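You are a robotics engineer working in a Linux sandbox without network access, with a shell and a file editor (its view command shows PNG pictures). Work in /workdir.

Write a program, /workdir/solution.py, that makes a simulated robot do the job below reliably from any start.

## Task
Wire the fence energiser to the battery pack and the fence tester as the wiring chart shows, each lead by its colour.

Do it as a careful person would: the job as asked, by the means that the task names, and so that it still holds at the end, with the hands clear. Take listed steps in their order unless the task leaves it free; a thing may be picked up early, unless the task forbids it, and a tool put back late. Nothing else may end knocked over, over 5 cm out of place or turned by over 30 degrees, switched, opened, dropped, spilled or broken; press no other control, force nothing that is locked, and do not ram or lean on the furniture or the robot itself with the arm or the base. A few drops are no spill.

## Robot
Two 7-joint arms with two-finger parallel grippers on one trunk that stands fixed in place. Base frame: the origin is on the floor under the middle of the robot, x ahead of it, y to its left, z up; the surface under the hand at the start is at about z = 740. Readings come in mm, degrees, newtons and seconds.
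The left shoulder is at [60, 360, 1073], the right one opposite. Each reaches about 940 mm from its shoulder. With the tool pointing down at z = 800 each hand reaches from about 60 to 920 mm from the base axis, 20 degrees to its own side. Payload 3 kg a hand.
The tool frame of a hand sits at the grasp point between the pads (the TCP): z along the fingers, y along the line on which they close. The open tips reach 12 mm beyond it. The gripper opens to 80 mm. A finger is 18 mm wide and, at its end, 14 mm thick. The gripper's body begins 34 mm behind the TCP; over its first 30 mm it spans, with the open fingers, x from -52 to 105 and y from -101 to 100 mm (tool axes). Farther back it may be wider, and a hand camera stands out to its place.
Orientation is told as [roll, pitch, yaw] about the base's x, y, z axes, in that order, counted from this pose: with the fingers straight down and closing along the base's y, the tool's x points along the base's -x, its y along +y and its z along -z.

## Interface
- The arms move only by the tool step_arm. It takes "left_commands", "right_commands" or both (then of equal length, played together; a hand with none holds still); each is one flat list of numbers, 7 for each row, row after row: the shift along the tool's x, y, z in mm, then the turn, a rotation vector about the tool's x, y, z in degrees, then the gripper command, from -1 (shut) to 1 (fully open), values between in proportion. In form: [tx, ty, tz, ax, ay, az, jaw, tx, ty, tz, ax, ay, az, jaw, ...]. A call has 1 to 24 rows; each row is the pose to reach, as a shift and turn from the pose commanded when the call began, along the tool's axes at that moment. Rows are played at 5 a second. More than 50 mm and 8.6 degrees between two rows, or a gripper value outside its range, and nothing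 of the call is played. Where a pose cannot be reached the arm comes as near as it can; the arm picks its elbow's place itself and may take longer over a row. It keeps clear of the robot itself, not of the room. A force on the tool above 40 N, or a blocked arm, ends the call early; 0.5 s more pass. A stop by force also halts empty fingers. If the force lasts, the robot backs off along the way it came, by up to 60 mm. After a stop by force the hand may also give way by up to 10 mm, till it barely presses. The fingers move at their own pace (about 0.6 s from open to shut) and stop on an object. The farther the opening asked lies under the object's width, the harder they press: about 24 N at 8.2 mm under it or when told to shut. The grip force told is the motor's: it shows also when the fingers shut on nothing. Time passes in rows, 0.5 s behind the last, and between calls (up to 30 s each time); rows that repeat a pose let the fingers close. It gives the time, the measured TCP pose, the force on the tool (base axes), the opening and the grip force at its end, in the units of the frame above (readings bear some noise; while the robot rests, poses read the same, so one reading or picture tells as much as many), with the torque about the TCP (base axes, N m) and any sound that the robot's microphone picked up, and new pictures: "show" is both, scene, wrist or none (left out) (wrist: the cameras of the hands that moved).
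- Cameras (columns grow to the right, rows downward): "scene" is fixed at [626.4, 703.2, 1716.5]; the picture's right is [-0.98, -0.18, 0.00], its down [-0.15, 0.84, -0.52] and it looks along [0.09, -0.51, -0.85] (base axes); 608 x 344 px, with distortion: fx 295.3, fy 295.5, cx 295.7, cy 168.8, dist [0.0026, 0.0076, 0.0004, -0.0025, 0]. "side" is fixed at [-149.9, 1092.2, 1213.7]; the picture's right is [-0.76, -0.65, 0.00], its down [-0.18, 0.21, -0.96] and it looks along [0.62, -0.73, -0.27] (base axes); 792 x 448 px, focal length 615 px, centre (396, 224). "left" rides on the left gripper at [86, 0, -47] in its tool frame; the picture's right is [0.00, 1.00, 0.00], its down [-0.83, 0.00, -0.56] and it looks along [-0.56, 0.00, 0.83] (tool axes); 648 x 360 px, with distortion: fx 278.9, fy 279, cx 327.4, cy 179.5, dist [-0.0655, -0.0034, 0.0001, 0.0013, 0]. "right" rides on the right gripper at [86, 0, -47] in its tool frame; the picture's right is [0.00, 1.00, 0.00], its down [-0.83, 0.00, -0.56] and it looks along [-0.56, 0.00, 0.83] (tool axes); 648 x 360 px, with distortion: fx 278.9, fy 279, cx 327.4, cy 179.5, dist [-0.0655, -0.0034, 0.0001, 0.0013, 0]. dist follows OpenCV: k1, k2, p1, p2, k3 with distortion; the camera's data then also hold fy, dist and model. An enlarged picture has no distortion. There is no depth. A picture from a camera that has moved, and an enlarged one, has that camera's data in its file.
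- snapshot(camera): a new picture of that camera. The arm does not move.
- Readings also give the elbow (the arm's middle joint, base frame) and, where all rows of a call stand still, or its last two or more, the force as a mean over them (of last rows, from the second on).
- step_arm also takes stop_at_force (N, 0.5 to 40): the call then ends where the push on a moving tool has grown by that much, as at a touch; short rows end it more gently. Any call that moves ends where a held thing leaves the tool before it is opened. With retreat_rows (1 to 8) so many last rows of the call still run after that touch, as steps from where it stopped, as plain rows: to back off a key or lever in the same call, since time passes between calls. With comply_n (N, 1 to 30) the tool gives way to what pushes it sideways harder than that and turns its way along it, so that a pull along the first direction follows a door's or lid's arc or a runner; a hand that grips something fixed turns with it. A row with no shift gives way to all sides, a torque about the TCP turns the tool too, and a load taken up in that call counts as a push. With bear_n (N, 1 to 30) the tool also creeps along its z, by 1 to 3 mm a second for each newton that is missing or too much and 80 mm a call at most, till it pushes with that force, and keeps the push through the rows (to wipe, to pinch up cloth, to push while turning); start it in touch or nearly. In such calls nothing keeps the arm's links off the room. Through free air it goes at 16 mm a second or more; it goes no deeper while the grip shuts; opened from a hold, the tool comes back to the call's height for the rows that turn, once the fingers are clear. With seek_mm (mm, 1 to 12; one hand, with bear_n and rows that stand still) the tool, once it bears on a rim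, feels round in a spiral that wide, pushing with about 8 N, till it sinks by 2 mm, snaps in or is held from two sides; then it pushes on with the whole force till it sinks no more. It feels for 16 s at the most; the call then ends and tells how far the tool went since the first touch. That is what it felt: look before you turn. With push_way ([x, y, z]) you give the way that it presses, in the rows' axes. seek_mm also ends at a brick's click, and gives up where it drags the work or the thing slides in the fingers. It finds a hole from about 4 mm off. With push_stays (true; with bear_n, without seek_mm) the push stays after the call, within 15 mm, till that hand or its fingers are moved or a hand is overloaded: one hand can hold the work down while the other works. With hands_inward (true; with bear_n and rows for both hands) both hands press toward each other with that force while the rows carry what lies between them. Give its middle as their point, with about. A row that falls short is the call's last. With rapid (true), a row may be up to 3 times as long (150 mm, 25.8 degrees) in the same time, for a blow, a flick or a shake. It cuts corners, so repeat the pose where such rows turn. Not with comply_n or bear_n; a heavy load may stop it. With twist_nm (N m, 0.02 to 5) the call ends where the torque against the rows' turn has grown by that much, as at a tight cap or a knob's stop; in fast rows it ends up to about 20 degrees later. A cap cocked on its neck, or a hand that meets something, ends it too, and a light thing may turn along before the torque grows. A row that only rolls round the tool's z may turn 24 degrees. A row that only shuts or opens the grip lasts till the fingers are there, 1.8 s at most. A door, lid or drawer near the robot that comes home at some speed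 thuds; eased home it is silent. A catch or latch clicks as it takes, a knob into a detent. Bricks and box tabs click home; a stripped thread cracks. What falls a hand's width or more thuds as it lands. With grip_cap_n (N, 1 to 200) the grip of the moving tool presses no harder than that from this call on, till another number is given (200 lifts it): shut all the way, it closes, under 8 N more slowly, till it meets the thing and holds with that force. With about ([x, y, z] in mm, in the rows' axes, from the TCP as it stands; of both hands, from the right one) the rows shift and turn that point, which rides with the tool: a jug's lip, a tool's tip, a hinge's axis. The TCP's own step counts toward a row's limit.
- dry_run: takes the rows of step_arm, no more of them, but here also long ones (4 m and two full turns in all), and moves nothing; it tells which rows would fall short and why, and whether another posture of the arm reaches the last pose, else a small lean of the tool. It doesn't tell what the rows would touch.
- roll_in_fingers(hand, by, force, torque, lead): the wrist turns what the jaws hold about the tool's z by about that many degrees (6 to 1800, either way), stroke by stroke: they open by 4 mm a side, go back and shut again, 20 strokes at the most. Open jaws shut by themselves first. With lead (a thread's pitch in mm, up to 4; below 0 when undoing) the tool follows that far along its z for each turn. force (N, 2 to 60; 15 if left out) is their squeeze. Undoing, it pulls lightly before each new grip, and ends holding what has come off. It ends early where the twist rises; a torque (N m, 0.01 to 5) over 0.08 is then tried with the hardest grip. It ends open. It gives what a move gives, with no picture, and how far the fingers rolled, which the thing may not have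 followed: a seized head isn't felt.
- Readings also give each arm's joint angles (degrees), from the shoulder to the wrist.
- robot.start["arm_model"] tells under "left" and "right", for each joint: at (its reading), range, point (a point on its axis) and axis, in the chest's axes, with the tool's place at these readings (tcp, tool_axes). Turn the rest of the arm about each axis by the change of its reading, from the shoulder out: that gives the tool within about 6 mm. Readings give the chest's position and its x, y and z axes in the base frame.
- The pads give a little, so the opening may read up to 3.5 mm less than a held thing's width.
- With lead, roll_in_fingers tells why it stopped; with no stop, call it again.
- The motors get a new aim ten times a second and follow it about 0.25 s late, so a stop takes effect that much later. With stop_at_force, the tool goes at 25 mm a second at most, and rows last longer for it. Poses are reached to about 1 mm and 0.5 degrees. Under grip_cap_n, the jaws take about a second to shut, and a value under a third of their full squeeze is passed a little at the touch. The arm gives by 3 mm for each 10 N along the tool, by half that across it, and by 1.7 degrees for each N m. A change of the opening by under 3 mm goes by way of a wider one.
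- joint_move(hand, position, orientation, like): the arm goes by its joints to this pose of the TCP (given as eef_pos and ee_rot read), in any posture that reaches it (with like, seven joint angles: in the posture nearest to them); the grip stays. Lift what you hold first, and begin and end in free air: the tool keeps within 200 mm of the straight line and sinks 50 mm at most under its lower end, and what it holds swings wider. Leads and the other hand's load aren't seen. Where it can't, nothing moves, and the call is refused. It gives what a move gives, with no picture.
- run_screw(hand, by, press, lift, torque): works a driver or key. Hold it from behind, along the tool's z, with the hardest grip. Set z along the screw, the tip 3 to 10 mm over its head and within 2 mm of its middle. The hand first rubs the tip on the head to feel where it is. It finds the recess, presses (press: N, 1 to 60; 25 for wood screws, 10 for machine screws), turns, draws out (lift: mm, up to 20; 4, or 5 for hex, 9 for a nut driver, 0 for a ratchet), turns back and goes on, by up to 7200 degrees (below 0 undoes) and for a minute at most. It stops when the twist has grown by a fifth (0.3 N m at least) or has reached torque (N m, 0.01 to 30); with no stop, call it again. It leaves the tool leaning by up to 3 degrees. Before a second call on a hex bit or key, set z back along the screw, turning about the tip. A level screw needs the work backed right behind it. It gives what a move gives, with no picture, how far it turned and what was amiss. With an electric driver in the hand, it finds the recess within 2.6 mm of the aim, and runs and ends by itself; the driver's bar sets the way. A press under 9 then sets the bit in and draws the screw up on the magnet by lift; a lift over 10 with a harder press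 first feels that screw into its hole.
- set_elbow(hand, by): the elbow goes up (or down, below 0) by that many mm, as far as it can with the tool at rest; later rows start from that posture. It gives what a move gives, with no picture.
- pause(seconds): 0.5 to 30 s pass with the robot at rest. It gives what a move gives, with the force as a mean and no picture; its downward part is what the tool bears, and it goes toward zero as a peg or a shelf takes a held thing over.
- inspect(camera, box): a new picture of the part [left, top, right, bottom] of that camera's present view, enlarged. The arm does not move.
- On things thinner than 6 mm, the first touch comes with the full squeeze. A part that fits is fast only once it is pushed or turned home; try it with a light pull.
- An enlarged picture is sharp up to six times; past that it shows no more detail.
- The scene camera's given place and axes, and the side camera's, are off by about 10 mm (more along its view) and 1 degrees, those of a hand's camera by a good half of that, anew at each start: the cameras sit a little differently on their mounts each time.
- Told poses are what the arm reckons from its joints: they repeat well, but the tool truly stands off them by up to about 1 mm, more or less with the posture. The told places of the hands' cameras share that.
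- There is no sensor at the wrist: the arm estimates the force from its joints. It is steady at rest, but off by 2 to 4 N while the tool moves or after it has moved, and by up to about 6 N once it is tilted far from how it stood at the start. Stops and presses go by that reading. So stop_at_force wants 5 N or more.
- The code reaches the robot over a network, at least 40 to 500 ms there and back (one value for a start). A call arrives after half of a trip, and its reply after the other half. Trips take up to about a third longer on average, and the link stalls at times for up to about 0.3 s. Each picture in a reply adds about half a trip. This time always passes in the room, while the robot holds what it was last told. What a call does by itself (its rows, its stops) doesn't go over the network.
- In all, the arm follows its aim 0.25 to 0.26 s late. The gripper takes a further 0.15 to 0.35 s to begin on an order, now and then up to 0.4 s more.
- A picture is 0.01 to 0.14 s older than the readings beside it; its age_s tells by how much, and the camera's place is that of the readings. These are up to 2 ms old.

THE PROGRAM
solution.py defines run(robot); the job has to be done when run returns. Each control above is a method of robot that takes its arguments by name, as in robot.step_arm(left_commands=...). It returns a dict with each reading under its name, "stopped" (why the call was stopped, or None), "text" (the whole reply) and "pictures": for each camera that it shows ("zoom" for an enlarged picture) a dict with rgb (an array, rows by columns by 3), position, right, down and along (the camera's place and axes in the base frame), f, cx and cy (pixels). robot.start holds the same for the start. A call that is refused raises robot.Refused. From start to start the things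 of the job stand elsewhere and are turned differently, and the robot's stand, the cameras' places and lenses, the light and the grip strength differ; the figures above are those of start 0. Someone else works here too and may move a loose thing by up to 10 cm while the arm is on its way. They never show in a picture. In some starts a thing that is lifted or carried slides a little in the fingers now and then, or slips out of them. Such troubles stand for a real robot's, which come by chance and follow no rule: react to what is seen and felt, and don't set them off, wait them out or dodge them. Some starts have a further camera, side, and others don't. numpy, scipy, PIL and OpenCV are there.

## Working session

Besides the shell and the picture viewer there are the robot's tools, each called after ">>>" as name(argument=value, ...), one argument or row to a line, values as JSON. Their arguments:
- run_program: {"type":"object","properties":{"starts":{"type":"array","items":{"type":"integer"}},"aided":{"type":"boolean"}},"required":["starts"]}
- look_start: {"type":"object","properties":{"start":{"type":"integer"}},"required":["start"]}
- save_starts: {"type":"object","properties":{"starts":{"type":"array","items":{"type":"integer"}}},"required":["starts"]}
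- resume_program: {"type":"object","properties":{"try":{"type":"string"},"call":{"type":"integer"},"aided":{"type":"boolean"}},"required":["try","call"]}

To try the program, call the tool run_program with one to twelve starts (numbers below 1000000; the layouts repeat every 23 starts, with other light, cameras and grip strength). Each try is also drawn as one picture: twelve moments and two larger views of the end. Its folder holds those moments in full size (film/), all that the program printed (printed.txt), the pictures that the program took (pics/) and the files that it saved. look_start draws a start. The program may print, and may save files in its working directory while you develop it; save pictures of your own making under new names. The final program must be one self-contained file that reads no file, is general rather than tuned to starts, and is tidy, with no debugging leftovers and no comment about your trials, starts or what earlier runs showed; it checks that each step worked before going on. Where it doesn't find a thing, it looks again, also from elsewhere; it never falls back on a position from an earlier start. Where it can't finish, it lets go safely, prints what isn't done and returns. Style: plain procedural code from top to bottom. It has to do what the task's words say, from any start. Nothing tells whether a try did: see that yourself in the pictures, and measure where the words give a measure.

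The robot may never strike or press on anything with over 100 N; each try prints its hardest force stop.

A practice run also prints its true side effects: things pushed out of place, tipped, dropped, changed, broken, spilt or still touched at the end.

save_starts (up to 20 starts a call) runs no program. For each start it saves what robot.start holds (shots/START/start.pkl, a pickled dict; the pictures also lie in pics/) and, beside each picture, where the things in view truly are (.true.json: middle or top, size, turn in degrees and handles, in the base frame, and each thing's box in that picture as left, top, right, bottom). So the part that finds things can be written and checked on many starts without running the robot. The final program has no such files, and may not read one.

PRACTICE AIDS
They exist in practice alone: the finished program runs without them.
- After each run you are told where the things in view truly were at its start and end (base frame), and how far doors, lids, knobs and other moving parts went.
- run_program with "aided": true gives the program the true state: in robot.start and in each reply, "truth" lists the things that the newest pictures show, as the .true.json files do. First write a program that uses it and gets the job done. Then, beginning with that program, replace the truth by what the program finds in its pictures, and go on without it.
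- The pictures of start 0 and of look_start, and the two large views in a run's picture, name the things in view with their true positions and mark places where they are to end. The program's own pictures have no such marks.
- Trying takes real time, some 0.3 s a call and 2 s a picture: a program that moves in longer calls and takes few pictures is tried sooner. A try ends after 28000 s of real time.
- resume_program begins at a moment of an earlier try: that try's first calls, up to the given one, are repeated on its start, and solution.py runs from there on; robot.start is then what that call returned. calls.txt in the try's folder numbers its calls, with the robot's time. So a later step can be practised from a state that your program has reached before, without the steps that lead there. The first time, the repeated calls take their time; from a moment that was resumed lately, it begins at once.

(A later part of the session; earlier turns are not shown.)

```bash
cd /workdir && sed -n 481,940p solution.py
```

```text
    return np.array([*position, yaw, tilt, 0.0])


def shifted(pose, shift):
    return np.concatenate([pose[:3] + shift, pose[3:]])


def at_height(pose, height):
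    return shifted(pose, (height - pose[2]) * UP)


def tool_axes(pose):
    return Rotation.from_euler("ZYX", pose[3:] * [1, -1, 1], degrees=True).as_matrix() @ FLIP


def measured_pose(hand):
    position, axes = told_pose(STATE["reading"], hand)
    return np.concatenate([position, Rotation.from_matrix(axes @ FLIP).as_euler("ZYX", degrees=True) * [1, -1, 1]])


def way_points(start, poses, stride):
    """The path from a pose through others, cut into steps no longer than the stride."""
    points = []
    for before, after in zip([start, *poses], poses):
        steps = max(np.linalg.norm(after[:3] - before[:3]), 6 * np.linalg.norm(after[3:] - before[3:]), 1) / stride
        points.extend(np.linspace(before, after, math.ceil(steps) + 1)[1:])
    return points


def rows_for(hand, points):
    start = STATE["aim"][hand]
    back = tool_axes(start).T
    rows = [[*back @ (point[:3] - start[:3]), *Rotation.from_matrix(back @ tool_axes(point)).as_rotvec(degrees=True),
             STATE["jaw"][hand] / 40 - 1] for point in points]
    return {hand + "_commands": np.ravel(rows).tolist()}


def move(robot, hand, poses, stride=FAST, jaw=None, **options):
    """Takes a hand through the poses; tells whether it arrived without being stopped."""
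    if jaw is not None:
        STATE["jaw"][hand] = jaw
    points = way_points(STATE["aim"][hand], [*poses, poses[-1]], stride)
    for first in range(0, len(points), 24):
        part = points[first:first + 24]
        STATE["reading"] = robot.step_arm(**rows_for(hand, part), **options)
        if STATE["reading"]["stopped"] or np.abs(measured_pose(hand) - part[-1]).max() > 5:
            STATE["aim"][hand] = measured_pose(hand)
            return False
        STATE["aim"][hand] = part[-1]
    return True


def set_jaw(robot, hand, jaw):
    """Opens or shuts the fingers where the hand stands."""
    move(robot, hand, [STATE["aim"][hand]] * 2, jaw=jaw)


def swing(robot, hand, pose):
    """Goes to a pose by the joints, into the posture with the elbow out; the hand stays if that is refused."""
    angles = Rotation.from_matrix(tool_axes(pose) @ TOOL_DOWN).as_euler("xyz", degrees=True).tolist()
    try:
        STATE["reading"] = robot.joint_move(hand=hand, position=pose[:3].tolist(), orientation=angles, like=ELBOW_OUT)
    except robot.Refused:
        return
    STATE["aim"][hand] = measured_pose(hand) if STATE["reading"]["stopped"] else pose


def in_reach(robot, hand, poses):
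    return "every row is in reach" in robot.dry_run(**rows_for(hand, poses))["text"]


def route(hand, pose):
    """The way of an empty hand to a pose: over the tops of the units unless it stays well in front of them."""
    start = STATE["aim"][hand]
    if max(start[0], pose[0]) < front_line() - 60 and max(abs(start[3]), abs(pose[3])) < 20:
        height = TABLE_Z + 100
    else:
        height = TRAVEL_Z
    return [at_height(start, max(start[2], height)), at_height(pose, max(pose[2], height)), pose]


def travel(robot, hand, pose, jaw=JAW_WIDE):
    """Takes an empty hand to a pose; an arm that gets stuck on the way is first put into a better posture."""
    if move(robot, hand, route(hand, pose), jaw=jaw):
        return True
    move(robot, hand, [at_height(STATE["aim"][hand], TRAVEL_Z + 80)])
    swing(robot, hand, look_pose(hand, "rest"))
    return move(robot, hand, route(hand, pose))


def picture(robot, hand):
    return make_view(robot.snapshot(camera=hand)["pictures"][hand], hand, STATE["reading"])


def hand_points():
    """Points all through the hand and its fingers, in the tool's axes."""
    blocks = HAND_BLOCKS + [((-9, 9), (-27, 27), (-10, 12)), ((-12, 12), (-38, 38), (-34, -10))]
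    spans = [[np.linspace(low, high, math.ceil((high - low) / 18) + 1) for low, high in block] for block in blocks]
    return np.array([point for span in spans for point in itertools.product(*span)])


def hand_clear(scene, poses):
    """Whether the hand stays off all obstacles on its way through the poses."""
    for pose in [poses[0], *way_points(poses[0], poses[1:], 40)]:
        points = pose[:3] + STATE["hand_points"] @ tool_axes(pose).T
        if (points[:, 2] < look_up(scene, scene["heights"], points)).any():
            return False
    return True


# ---------------------------------------------------------------- looking round

def front_line():
    """How far ahead the nearest corner of any unit is."""
    return min(unit_corners(name)[:, 0].min() for name in STATE["units"])


def look_pose(hand, kind, shift=(0, 0)):
    """A place to look from, reckoned from where the row of units was found."""
    x, y, z, yaw, tilt = {
        "turned": (-65, 380, 200, 90, 10),
        "far": (40, 320, 215, 20, 32),
        "near": (-150, 290, 250, 20, 35),
        "sockets": (-135, 120, 110, 0, 55),
        "rest": (-130, 380, 280, 25, 25),
    }[kind]
    out = HANDS[hand]["out"]
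    pose = pose_at(STATE["bench"] + [x + shift[0], out * (y + shift[1]), z], out * yaw, tilt)
    if kind == "sockets":
        pose[0] = min(pose[0], front_line() - 115 + shift[0])
    return pose


def find_bench(views):
    """Where the energiser's face is, searched round the largest green patch; None if no view shows it."""
    grid = level_grid((400, -500), (140, 220), TABLE_Z + UNITS["energiser"]["height"], 5.0)
    green, shown = np.zeros(grid.shape[:2]), np.zeros(grid.shape[:2])
    for view in views:
        image, seen = sample(view, grid, tints(view))
        green += seen & (image[..., 0] < -0.3) & (image[..., 1] > -0.3)
        shown += seen
    lid = cv2.blur((green / np.maximum(shown, 1)) ** 2, (43, 21))
    near = np.append(grid[np.unravel_index(lid.argmax(), lid.shape)][:2], TABLE_Z)
    unit = max((find_unit(view, "energiser", near) for view in views), key=lambda unit: unit["score"])
    return unit["middle"] if unit["score"] > UNIT_SCORE else None


def map_corner(hand):
    return look_pose(hand, "near")[:2] - [170, MAP_SHAPE[1] / 2]


def look_from(robot, hand, kind, shift=(0, 0)):
    travel(robot, hand, look_pose(hand, kind, shift))
    return picture(robot, hand)


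def refind_unit(view, name):
    """Updates a unit's place; tells whether the view showed it. A poorer match will do where it last stood."""
    last = STATE["units"][name]
    for turn in (0, -36, 36):
        unit = find_unit(view, name, last["middle"], last["yaw"] + turn)
        unmoved = np.linalg.norm(unit["middle"] - last["middle"]) < 6 and abs(unit["yaw"] - last["yaw"]) < 3
        if unit["score"] > (0.7 if unmoved else 1.0) * UNIT_SCORE:
            STATE["units"][name] = unit
            return True
    return False


def look_at_sockets(robot, hand):
    """A view of this hand's sockets, in which both of their units were found again; None if they were not."""
    for shift in LOOK_SHIFTS:
        view = look_from(robot, hand, "sockets", shift)
        if all([refind_unit(view, name) for name in ("energiser", HANDS[hand]["unit"])]):
            return view
    return None


def look_at_leads(robot, hand, idle):
    """A map of this hand's side of the table and its obstacles, from a new place after each fruitless look."""
    shift = LOOK_SHIFTS[idle]
    views = [look_from(robot, hand, "near", shift)]
    swing(robot, hand, look_pose(hand, "near", shift))
    views.append(look_from(robot, hand, "far", shift))
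    scene = level_map(views, map_corner(hand), MAP_SHAPE, PLUG_Z - 1)
    scene.update(idle=idle, side=side_edge(scene, HANDS[hand]["out"]))
    mark_obstacles(scene, MARGINS[idle])
    return scene


def get_bearings(robot):
    """Finds the row of units and the table's edge, and calibrates both cameras; tells whether all that worked."""
    views = [make_view(robot.start["pictures"][hand], hand, robot.start) for hand in HANDS]
    for shift in ([80, 0, 60], [-160, 0, 0]):
        if find_bench(views) is None:
            for hand in HANDS:
                move(robot, hand, [shifted(STATE["aim"][hand], shift)])
            views = [picture(robot, hand) for hand in HANDS]
    STATE["bench"] = find_bench(views)
    if STATE["bench"] is None:
        return False
    for name, left in (("battery", 180), ("energiser", 0), ("tester", -180)):
        STATE["units"][name] = {"middle": STATE["bench"] + [0, left, 0], "yaw": 0.0}
    for hand in HANDS:
        swing(robot, hand, look_pose(hand, "turned"))
        views = [look_from(robot, hand, "turned")]
        for shift in LOOK_SHIFTS:
            views += [look_from(robot, hand, kind, shift) for kind in ("far", "sockets", "near")]
            if calibrate(hand, views, map_corner(hand)):
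                break
        else:
            return False
        for name in ("energiser", HANDS[hand]["unit"]):
            refind_unit(views[-2], name)
        STATE["edge"] = table_edge(views[-1], map_corner(hand))
    middles = np.array([unit["middle"] for unit in STATE["units"].values()])
    STATE["bench"] = np.array([middles[:, 0].max(), middles[:, 1].mean(), TABLE_Z])
    return True


# ---------------------------------------------------------------- choosing the next step

def wrapped(angle):
    return (angle + 180) % 360 - 180


def heading_of(vector):
    return math.degrees(math.atan2(vector[1], vector[0]))


def other_lead(hand, colour):
    return next(name for name in HANDS[hand]["leads"] if name != colour)


def empty_sockets(colour):
    return [socket for socket in WIRING[colour] if socket not in STATE["plugged"]]


def filled_mouths(colour):
    return [socket_pose(socket)[0] for socket in WIRING[colour] if socket in STATE["plugged"]]


def fingers_fit(scene, hand, colour, point, yaw, half_width, thickness=1):
    """Whether nothing of this thickness, other than the piece to be gripped, lies where the fingers come down."""
    own, other = (strip(scene, scene["leads"][name], point, yaw, (-10, 11), (-28, 28))
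                  for name in (colour, other_lead(hand, colour)))
    own[:, 28 - half_width:29 + half_width] = 0
    return cv2.morphologyEx(np.uint8(np.maximum(own, other) > 0.6), cv2.MORPH_OPEN, disc(thickness)).sum() < 20


def misses_at(grip):
    return sum(np.linalg.norm(grip[:2] - missed[:2]) < 12 for missed in STATE["missed"])


def grip_pose(plug, skew, tilt):
    position = plug["middle"] * [1, 1, 0] - GRIP_BACK * ahead(plug["yaw"]) + (PLUG_Z + GRIP_RISE) * UP
    return pose_at(position, plug["yaw"] + skew, tilt)


def way_to_lane(grip):
    """The poses that take a gripped plug up, back to where the hand has room to turn, and round to face the units."""
    lifted = at_height(grip, CARRY_Z)
    room = LANE_GAP + min(0.7 * abs(grip[3]), 50)
    drawn = shifted(lifted, [min(front_line() - room - grip[0], 0), 0, 0])
    return [lifted, drawn, pose_at(drawn[:3], 0, LANE_TILT)]


def plug_grips(scene, hand, plug):
    """The poses in which the hand fits round a plug and can carry it off; skewed fingers turn the plug as they shut."""
    out = HANDS[hand]["out"]
    for skew, tilt in itertools.product(GRIP_SKEWS, GRIP_TILTS):
        grip = grip_pose(plug, out * skew, tilt)
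        if -30 < out * grip[3] < 115 and grip[0] > STATE["edge"] - 5 and hand_clear(scene, [grip, *way_to_lane(grip)]):
            yield grip


def would_wedge(hand, colour, plug):
    """Whether carrying this plug from beside the units would trail its lead's other end against a plug already in."""
    outer, inner = HANDS[hand]["leads"]
    beside = plug["middle"][0] > STATE["units"][HANDS[hand]["unit"]]["middle"][0] + 30
    return beside and colour == inner and not filled_mouths(inner) and not empty_sockets(outer)


def plan_pick(robot, scene, hand, colour, plug):
    """A pose in which to take a plug as it lies, or None. An awkward one is taken only when little else is left."""
    free = fingers_fit(scene, hand, colour, grip_pose(plug, 0, 0)[:3], plug["yaw"], 10)
    if scene["idle"] > 1 or (free and not would_wedge(hand, colour, plug)):
        for grip in plug_grips(scene, hand, plug):
            if misses_at(grip) < 2 and in_reach(robot, hand, route(hand, grip) + way_to_lane(grip)):
                return grip
    return None


def pinch_poses(scene, hand, point, tangent, lift, skews):
    """The poses in which the hand fits round a lead at a point, its fingertips this far above the table."""
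    out = HANDS[hand]["out"]
    yaw = out * ((out * tangent + 35) % 180 - 35)
    for skew, tilt in itertools.product(skews, PINCH_TILTS):
        height = TABLE_Z + lift + 12 * math.cos(math.radians(tilt)) + 9 * abs(math.sin(math.radians(tilt)))
        grip = pose_at(point * [1, 1, 0] + height * UP, yaw + skew, tilt)
        if hand_clear(scene, [grip, at_height(grip, CARRY_Z)]):
            yield grip


def drags(pinched, points, axle):
    """Paths along which to move a pinched piece of lead, each with where its points then lie and how far it has turned.

    The piece is stiff, so it follows the hand as a trailer does, with its axle at the given point.
    """
    first_bar = (axle - pinched) * [1, 1, 0]
    for x, left in itertools.product(STATE["edge"] + np.arange(-70, 200, 18), range(-180, 181, 20)):
        back = min(max(x, front_line() - 115) - pinched[0], 0)
        path = np.array([[0, 0, 0], [back, 0, 0], [x - pinched[0], left, 0]])
        rear, pushed = first_bar, 0
        for place in way_points(path[0], path[1:], 20):
            bar = rear - place
            slack = np.linalg.norm(first_bar) - np.linalg.norm(bar)
            rear, pushed = rear + bar * slack / np.linalg.norm(bar), pushed + max(slack, 0)
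        turn = wrapped(heading_of(bar) - heading_of(first_bar))
        if pushed < 50:
            yield path, pinched + path[-1] + (points - pinched) @ [ahead(turn), ahead(turn + 90), UP], turn


def cable_allows(colour, start, end, spare):
    """Whether the hand can go from one place to another with this much cable between it and a plugged-in end."""
    for mouth in filled_mouths(colour):
        reach = max(0.85 * spare, np.linalg.norm(start - mouth))
        if end[0] < STATE["edge"] - 10 or np.linalg.norm(end - mouth) > reach:
            return False
    return True


def stays_on_table(colour, plug, moved, shift):
    """Whether a plug stays well on the table; on a wholly loose lead, even if it does not swing round as reckoned."""
    unswung = plug["middle"][0] + shift[0]
    return moved["middle"][0] > STATE["edge"] + 70 and (bool(filled_mouths(colour)) or unswung > STATE["edge"] + 60)


def crosses_wiring(pinched, path):
    """Whether fingers that follow this path just above the table would sweep a cable that hangs from a socket."""
    places = pinched + np.array(way_points(path[0], path[1:], 15))
    for mouth, yaw in map(socket_pose, STATE["plugged"]):
        if np.any(((mouth - places) @ ahead(yaw) < 160) & (np.abs((mouth - places) @ ahead(yaw + 90)) < 25)):
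            return True
    return False


def place_cost(scene, hand, staying, plug):
    """How poor a place this is to pick a plug up from."""
    out, unit = HANDS[hand]["out"], STATE["units"][HANDS[hand]["unit"]]
    around = strip(scene, staying, plug["middle"], plug["yaw"], (-50, 40), (-45, 45)) > 0.6
    clutter = min(40, around.sum()) + min(80, around[25:-25, 13:-13].sum())
    off_lane = abs(plug["middle"][0] - (unit["middle"][0] - 55))
    outward = out * (plug["middle"] - unit["middle"])[1]
    before_sockets, far_out = max(0, 75 - outward), max(0, outward - 300)
    return clutter + off_lane + 0.3 * before_sockets + far_out + max(-out * plug["yaw"], 0.4 * out * plug["yaw"])


def pinches(scene, hand, colour, plug, cable):
    """The places to pinch a plug or its cable, as (cm from the plug, point, grips, whether the fingers fit)."""
    for step in [0, *range(1, min(len(cable) - 1, 26), 2)]:
        if step == 0:
            point, tangent, lift, skews = plug["middle"], plug["yaw"], 4.0, PINCH_SKEWS + (45, -45)
            fits = fingers_fit(scene, hand, colour, point, tangent, 9, 9)
        else:
            point, tangent, lift, skews = cable[step], heading_of(cable[step + 1] - cable[step - 1]), 0.3, PINCH_SKEWS
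            fits = fingers_fit(scene, hand, colour, point, tangent, 7)
        if point[0] > STATE["edge"] + 5 and not misses_at(point):
            yield step, point, list(pinch_poses(scene, hand, point, tangent, lift, skews)), fits


def shifts(scene, hand, colour, plug):
    """The ways to move a plug by pinching its lead, as (cost, grips, path, the plug as it would lie)."""
    cable = trace_cable(scene, colour, plug)
    line = np.vstack([plug["middle"] + np.outer([25, 12, 0, -13], ahead(plug["yaw"])), cable])
    other = scene["leads"][other_lead(hand, colour)]
    near_other = cv2.dilate(other, disc(25)) > 0.6
    best_step = 8 if filled_mouths(colour) else CABLE_LENGTH // 20
    leeway = min(end["middle"][0] for end in [plug, *find_plugs(scene, colour, PLUG_SCORE)[:2]]) - STATE["edge"] - 70
    for step, pinched, grips, fits in pinches(scene, hand, colour, plug, cable):
        both_ends = step > 12 and not filled_mouths(colour)
        moving = line if both_ends else line[:max(step + 8, 18)]
        own = cv2.polylines(scene["leads"][colour].copy(), [cells_of(scene, moving)], False, 0, 20)
        near_own, staying = cv2.dilate(own, disc(25)) > 0.6, np.maximum(own, other)
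        awkward = (40 + 3 * step if step <= 3 else 5 * abs(step - best_step)) + (0 if fits else 300)
        for path, points, turn in drags(pinched, moving, moving[-1] if step <= 3 else plug["middle"]):
            moved = {"middle": points[2], "yaw": wrapped(plug["yaw"] + turn)}
            distance = np.linalg.norm(moved["middle"] - plug["middle"])
            slack = cable_allows(colour, pinched, pinched + path[-1], CABLE_LENGTH - 10 * step)
            if grips and slack and distance > 20 and stays_on_table(colour, plug, moved, path[-1]):
                looped, crossing = look_up(scene, near_own, points[:13]).any(), crosses_wiring(pinched, path)
                tangle = 150 * looped + 50 * crossing + 3 * look_up(scene, near_other, points).sum()
                over_gap = 2 * max(0, np.max(HANDS[hand]["out"] * points[:, 1]) + 35 - scene["side"])
                risk = tangle + over_gap + both_ends * max(0, -path[-1][0] - leeway)
                cost = place_cost(scene, hand, staying, moved) + 0.2 * distance + awkward + risk
                yield cost, grips, path + (HIGH_LIFT if crossing else LOW_LIFT) * UP, moved


def plan_shift(robot, scene, hand, colour, plug):
    """The poses that pinch a lead and move it, so that its plug comes to lie where it can be picked up; or None."""
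    refused = set()
    for cost, grips, path, moved in sorted(shifts(scene, hand, colour, plug), key=lambda shift: shift[0]):
        if cost > SHIFT_COSTS[scene["idle"]] or len(refused) > 40:
            break
        if not any(hand_clear(scene, [grip_pose(moved, np.clip(-moved["yaw"], -12, 12), tilt)]) for tilt in GRIP_TILTS):
            continue
        for grip in grips:
            poses = [grip] + [shifted(grip, place) for place in path]
            if tuple(grip) not in refused and hand_clear(scene, poses[::-1]):
                if in_reach(robot, hand, route(hand, grip) + poses[1:]):
                    return poses
                refused.add(tuple(grip))
    return None


def burial(scene, hand, colour, plug):
    """How far a plug's cable takes on the other lead's colour where they cross; the lower cable does so more.

    Of each hand's two leads, one is bright in red light and the other dark.
    """
    other = scene["leads"][other_lead(hand, colour)]
    cable = np.vstack([plug["middle"] + 12 * ahead(plug["yaw"]), trace_cable(scene, colour, plug)])
    points = np.linspace(cable[:-1], cable[1:], 10, endpoint=False, axis=1).reshape(-1, 3)
    crossed = look_up(scene, (cv2.dilate(other, disc(9)) > 0.4) & scene["on_table"], points)
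    for side in (-90, 90):
        beside = points + [6 * ahead(heading_of(link) + side) for link in np.gradient(points, axis=0)]
        crossed &= maximum_filter1d(look_up(scene, other, beside), 31) > 0.4
    own_colour = np.sign(LEAD_TINTS[colour][0]) * look_up(scene, scene["red_light"], points)
    return np.max((np.median(own_colour) - own_colour) * crossed)


def outwardness(scene, hand, colour, plug):
    """Low for a lead's inner plug: the one next to the units, or the one that would be but for a loop in the cable."""
    headings = [heading_of(link) for link in np.diff(trace_cable(scene, colour, plug)[:26], axis=0)]
    return HANDS[hand]["out"] * (plug["middle"][1] + 0.5 * wrapped(np.diff(headings)).sum())


def loose_plugs(scene, hand, least_score):
    """The loose plugs as (colour, plug) in the order to take them.

    A lead that is half done comes first, then the one last handled, then one that lies on top, then the nearer one.
    """
    leads = []
    for colour in HANDS[hand]["leads"]:
        mouths = filled_mouths(colour)
        plugs = [plug for plug in find_plugs(scene, colour, least_score)
                 if all(np.linalg.norm(plug["middle"] - mouth) > 75 for mouth in mouths)]
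        plugs = sorted(plugs[:len(empty_sockets(colour))], key=lambda plug: outwardness(scene, hand, colour, plug))
        if plugs:
            middle = np.vstack([trace_cable(scene, colour, plug) for plug in plugs]).mean(0)
            hidden = len(empty_sockets(colour)) - len(plugs)
            buried = max(burial(scene, hand, colour, plug) for plug in plugs) or HIDDEN_BURIAL * hidden
            rank = (not mouths, colour != STATE["last_lead"], buried, middle @ [0.5, HANDS[hand]["out"], 0])
            leads.append((rank, colour, plugs))
    return [(colour, plug) for _, colour, plugs in sorted(leads, key=lambda lead: lead[0]) for plug in plugs]


# ---------------------------------------------------------------- handling the leads

def let_go(robot, hand):
    """Opens the fingers a little and lifts them off whatever they held."""
```

```bash
cd /workdir && sed -n 941,1220p solution.py
```

```text
    set_jaw(robot, hand, np.clip(STATE["reading"][hand + "_width"] + 6, JAW_AJAR, JAW_WIDE))
    pose = STATE["aim"][hand]
    move(robot, hand, [shifted(pose, 45 * UP - 0.3 * max(pose[4], 0) * ahead(pose[3]))], STEADY)
    STATE["aim"][hand] = measured_pose(hand)


def hover_over(robot, hand, grip):
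    """Brings the open fingers just above a grip and maps what lies below; None if something was in the way."""
    above = travel(robot, hand, at_height(grip, TABLE_Z + 150), JAW_AJAR + 12)
    if not (above and move(robot, hand, [shifted(grip, 45 * UP)], stop_at_force=12)):
        return None
    return level_map([picture(robot, hand)], grip[:2] - 100, (200, 200), PLUG_Z)


def holds(hand, widths):
    return widths[0] < STATE["reading"][hand + "_width"] < widths[1]


def close_on(robot, hand, grip, opening, widths, shut=0):
    """Lowers the fingers to a grip and shuts them; tells whether they hold something of the expected width."""
    descent = [shifted(grip, height * UP) for height in (25, 3, 2, 1.4, 0.9, 0.4, 0)]
    move(robot, hand, descent, jaw=opening, stop_at_force=8)
    held_up = measured_pose(hand)[2] - grip[2]
    if held_up > 2:
        return False
    if held_up > 0.55:  # the fingertips bear on the table and would scrape it
        move(robot, hand, [shifted(grip, (held_up + 0.3) * UP)])
    set_jaw(robot, hand, shut)
    return holds(hand, widths)


def shift_lead(robot, hand, colour, poses):
    """Pinches a lead at the first pose, moves it through the others and lets go; tells whether that worked."""
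    grip = poses[0]
    scene = hover_over(robot, hand, grip)
    if scene is None:
        return False
    section = strip(scene, scene["leads"][colour], grip[:3], grip[3], (-3, 3), (-11, 11)).mean(0)
    if section.sum() < 2:
        return False
    grip = shifted(grip, np.average(np.arange(-11, 12), weights=section) * ahead(grip[3] + 90))
    breadth = strip(scene, scene["leads"][colour], grip[:3], grip[3], (-9, 9), (-15, 15)).max(0).sum()
    held = close_on(robot, hand, grip, max(breadth + 13, JAW_AJAR), LEAD_WIDTHS, JAW_PINCH)
    moved = held and move(robot, hand, poses[1:], SLOW, stop_at_force=7)
    if held:
        move(robot, hand, [at_height(STATE["aim"][hand], grip[2] + 5)], stop_at_force=8)
    let_go(robot, hand)
    return moved


def pick(robot, hand, colour, plug, grip):
    """Takes a plug by its barrel, after a close look at it; gives the pose of the grip, or None."""
    scene = hover_over(robot, hand, grip)
    if scene is None:
        return None
    skew = grip[3] - plug["yaw"]
    for seen in find_plugs(scene, colour, PLUG_SCORE - 0.1):
        better = grip_pose(seen, skew, grip[4])
        if np.abs(better - grip).max() < 10:
            if close_on(robot, hand, better, JAW_AJAR + 0.4 * abs(skew), BARREL_WIDTHS):
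                return better
            let_go(robot, hand)
            break
    return None


def lay_down(robot, hand, grip):
    """Takes the held plug back the way it came and lowers it to the table."""
    way = way_to_lane(grip)[::-1]
    free = shifted(STATE["aim"][hand], [-10, 0, 0])
    in_lane = shifted(way[0], [0, free[1] - way[0][1], 0])
    move(robot, hand, [free, at_height(free, CARRY_Z), in_lane, *way], STEADY)
    move(robot, hand, [at_height(STATE["aim"][hand], grip[2] + 2)], stop_at_force=8)


def plug_in_fingers(view, hand):
    """How far ahead of the TCP the held plug's bright pin begins, and how far to the left; None if it is not seen."""
    pose = measured_pose(hand)
    offsets = np.moveaxis(np.mgrid[10:56:0.5, -12:12.1:0.5], 0, -1)
    image, _ = sample(view, pose[:3] - 2 * UP + offsets @ [ahead(pose[3]), ahead(pose[3] + 90)])
    along, across = np.mgrid[-4:20:0.5, -5:5.1:0.5]
    pin = cv2.GaussianBlur(np.float32((along >= 0) & (along < 15) & (np.abs(across) < 1.8)), (0, 0), 1.0)
    score = cv2.matchTemplate(np.log(image.min(2) + 8), pin, cv2.TM_CCOEFF_NORMED)
    if score.max() < PIN_SCORE:
        return None
    return offsets[np.unravel_index(score.argmax(), score.shape)] - [along.min(), across.min()]


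def before_socket(socket, gap, tilt):
    """The pose that holds a plug in line with a socket, this far short of home."""
    mouth, yaw = socket_pose(socket)
    return pose_at(mouth - (HOME_GAP + gap) * ahead(yaw) + GRIP_RISE * UP, yaw, tilt)


def short_of(hand, home):
    return (home - STATE["aim"][hand])[:3] @ ahead(home[3])


def find_hole(robot, hand, home):
    """Feels gently for a socket's hole with the pin, at the aim and then round it; tells whether the pin went in."""
    way = ahead(home[3])
    if not move(robot, hand, [shifted(home, 12 * UP - 29 * way), shifted(home, -20 * way)], STEADY, stop_at_force=10):
        return False
    probes = sorted(itertools.product(range(-3, 4), repeat=2), key=lambda probe: math.hypot(1.1 * probe[0], probe[1]))
    for left, up in PROBE_PITCH * np.array(probes[:PROBE_COUNT]):
        aim = shifted(home, left * ahead(home[3] + 90) + up * UP)
        move(robot, hand, [shifted(aim, -gap * way) for gap in np.linspace(18, 8, 12)], stop_at_force=6)
        if not holds(hand, BARREL_WIDTHS):
            break
        if short_of(hand, home) < PIN_IN:
            return True
        move(robot, hand, [shifted(aim, -20 * way)])
    return False


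def press(robot, hand, yaw, force, rows):
    """Bears along a heading, giving way sideways; tells whether a plug was heard to snap in."""
    pose = STATE["aim"][hand]
    way = (tool_axes(pose).T @ ahead(yaw)).tolist()
    STATE["reading"] = robot.step_arm(**rows_for(hand, [pose] * rows), push_way=way, bear_n=force, comply_n=5)
    STATE["aim"][hand] = measured_pose(hand)
    return "snap" in str(STATE["reading"].get("heard"))


def push_home(robot, hand, home):
    """Presses a plug in, harder each time that it stalls, and seats it once it snaps; tells whether it did snap."""
    force = 15
    for _ in range(8):
        before = short_of(hand, home)
        if press(robot, hand, home[3], force, 8):
            press(robot, hand, home[3], 15, 4)
            return True
        if before - short_of(hand, home) < 3:
            force += 5
        if force > 25 or STATE["reading"]["stopped"]:
            break
    return False


def way_to_lookout(grip, lookout):
    """The poses that carry a gripped plug to the lane and along it.

    Where a long way runs near the table's edge, it goes high and farther ahead, lest the lead trail off the table.
    """
    way = way_to_lane(grip)
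    if abs(grip[1] - lookout[1]) > CABLE_LENGTH and lookout[0] < STATE["edge"] + 100:
        way += [pose_at([STATE["edge"] + 150, y, TRAVEL_Z], 0, LANE_TILT) for y in (grip[1], lookout[1])]
        way.append(at_height(lookout, TRAVEL_Z - 30))
    return [*way, lookout]


def plug_in(robot, hand, socket, grip):
    """Carries the held plug to a socket, looks at both, and pushes it in; tells whether it went in."""
    lookout = at_height(before_socket(socket, LANE_GAP - HOME_GAP, LANE_TILT), CARRY_Z)
    lookout[0] = min(lookout[0], front_line() - LANE_GAP)
    if not move(robot, hand, way_to_lookout(grip, lookout), STEADY):
        return False
    move(robot, hand, [pose_at(lookout[:3], lookout[3], LANE_TILT + 21)], STEADY)
    view = picture(robot, hand)
    held = plug_in_fingers(view, hand)
    if held is None or not refind_unit(view, socket[0]):
        return False
    reach, left = held
    home = before_socket(socket, reach - HOME_GAP, grip[4])
    home = shifted(home, -left * ahead(home[3] + 90))
    if not find_hole(robot, hand, home):
        return False
    if not push_home(robot, hand, home):
        STATE["silent"].add(socket)
    return True


def connect(robot, hand, colour, plug, grip):
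    """Takes a plug to its lead's next empty socket, or lays it down again if it will not go in; tells which."""
    grip = pick(robot, hand, colour, plug, grip)
    if grip is None:
        return False
    socket = empty_sockets(colour)[0]
    if plug_in(robot, hand, socket, grip):
        STATE["plugged"].add(socket)
    elif holds(hand, LEAD_WIDTHS):
        lay_down(robot, hand, grip)
    let_go(robot, hand)
    return socket in STATE["plugged"]


def cable_leaves(view, colour, socket):
    """Whether a lead's cable comes straight out of a socket."""
    mouth, yaw = socket_pose(socket)
    scene = level_map([view], mouth[:2] - [130, 60], (130, 120), SOCKET_Z)
    return strip(scene, scene["leads"][colour], mouth, yaw, (-66, -46), (-8, 8)).max(1).mean() > 0.5


def proud_plugs(view, hand):
    """Notes which plugs are home and strikes off those that are gone; gives grips on those that need another push.

    A plug needs one if it stands out, or if it went in without a snap.
    """
    grips = []
    for colour in HANDS[hand]["leads"]:
        for socket in STATE["plugged"].intersection(WIRING[colour]):
            gap = seating_gap(view, socket)
            STATE["seated"].discard(socket)
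            if gap < SEATED_GAP and socket not in STATE["silent"]:
                STATE["seated"].add(socket)
            elif gap < SEATED_GAP or cable_leaves(view, colour, socket):
                grips.append(before_socket(socket, min(gap, 9) + 1, 38))
            else:
                STATE["plugged"].remove(socket)
            STATE["silent"].discard(socket)
    return grips


def check_sockets(robot, hand):
    """Looks at this hand's sockets and pushes home each plug that needs it; tells whether they could be seen."""
    for pushes_left in (2, 1, 0):
        view = look_at_sockets(robot, hand)
        grips = proud_plugs(view, hand) if view else []
        if not (grips and pushes_left):
            break
        for grip in grips:
            above = move(robot, hand, [shifted(grip, 60 * UP)], STEADY, JAW_AJAR + 4)
            if above and close_on(robot, hand, grip, JAW_AJAR + 4, BARREL_WIDTHS):
                push_home(robot, hand, grip)
            let_go(robot, hand)
    return view is not None


def take_step(robot, scene, hand):
    """Connects one plug, or moves one to where it can be picked up; tells whether there was anything to try.

    After looks that led to nothing, it accepts poorer matches of a plug and no longer keeps to a half-done lead.
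    """
    half_done = [colour for colour in HANDS[hand]["leads"] if len(empty_sockets(colour)) == 1]
    for colour, plug in loose_plugs(scene, hand, PLUG_SCORE - 0.035 * scene["idle"]):
        if half_done and colour not in half_done and scene["idle"] < 2:
            break
        grip = plan_pick(robot, scene, hand, colour, plug)
        poses = plan_shift(robot, scene, hand, colour, plug) if grip is None else [grip]
        if poses is None:
            continue
        STATE["last_lead"] = colour
        if grip is None:
            shift_lead(robot, hand, colour, poses)
        if grip is None or not connect(robot, hand, colour, plug, grip):
            STATE["missed"].append(poses[0])
        return True
    return False


def wire_side(robot, hand):
    """Works step by step, with a new look before each, until this hand's leads are in or nothing more can be done."""
    idle, looks, STATE["missed"] = 0, 0, []
    while check_sockets(robot, hand) and any(map(empty_sockets, HANDS[hand]["leads"])):
        if idle == len(LOOK_SHIFTS) or looks == MOST_LOOKS:
            break
        scene = look_at_leads(robot, hand, idle)
        idle = 0 if take_step(robot, scene, hand) else idle + 1
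        looks += 1
    travel(robot, hand, look_pose(hand, "rest"))


def run(robot):
    STATE.update(reading=robot.start, units={}, hand_points=hand_points())
    STATE.update(plugged=set(), seated=set(), silent=set(), last_lead=None)
    STATE.update(mount={hand: np.zeros(6) for hand in HANDS}, jaw={hand: JAW_WIDE for hand in HANDS})
    STATE.update(aim={hand: measured_pose(hand) for hand in HANDS})
    try:
        if get_bearings(robot):
            for hand in [*HANDS] * 2:
                wire_side(robot, hand)
        else:
            print("The units could not be located.")
    except robot.Refused as refusal:
        print(f"The robot refused a move: {refusal}")
        for hand in HANDS:
            let_go(robot, hand)
    for colour, sockets in WIRING.items():
        for name, label in sorted(set(sockets) - STATE["seated"]):
            print(f"Not done: the {colour} lead is not home in the {name}'s {label} socket.")
```

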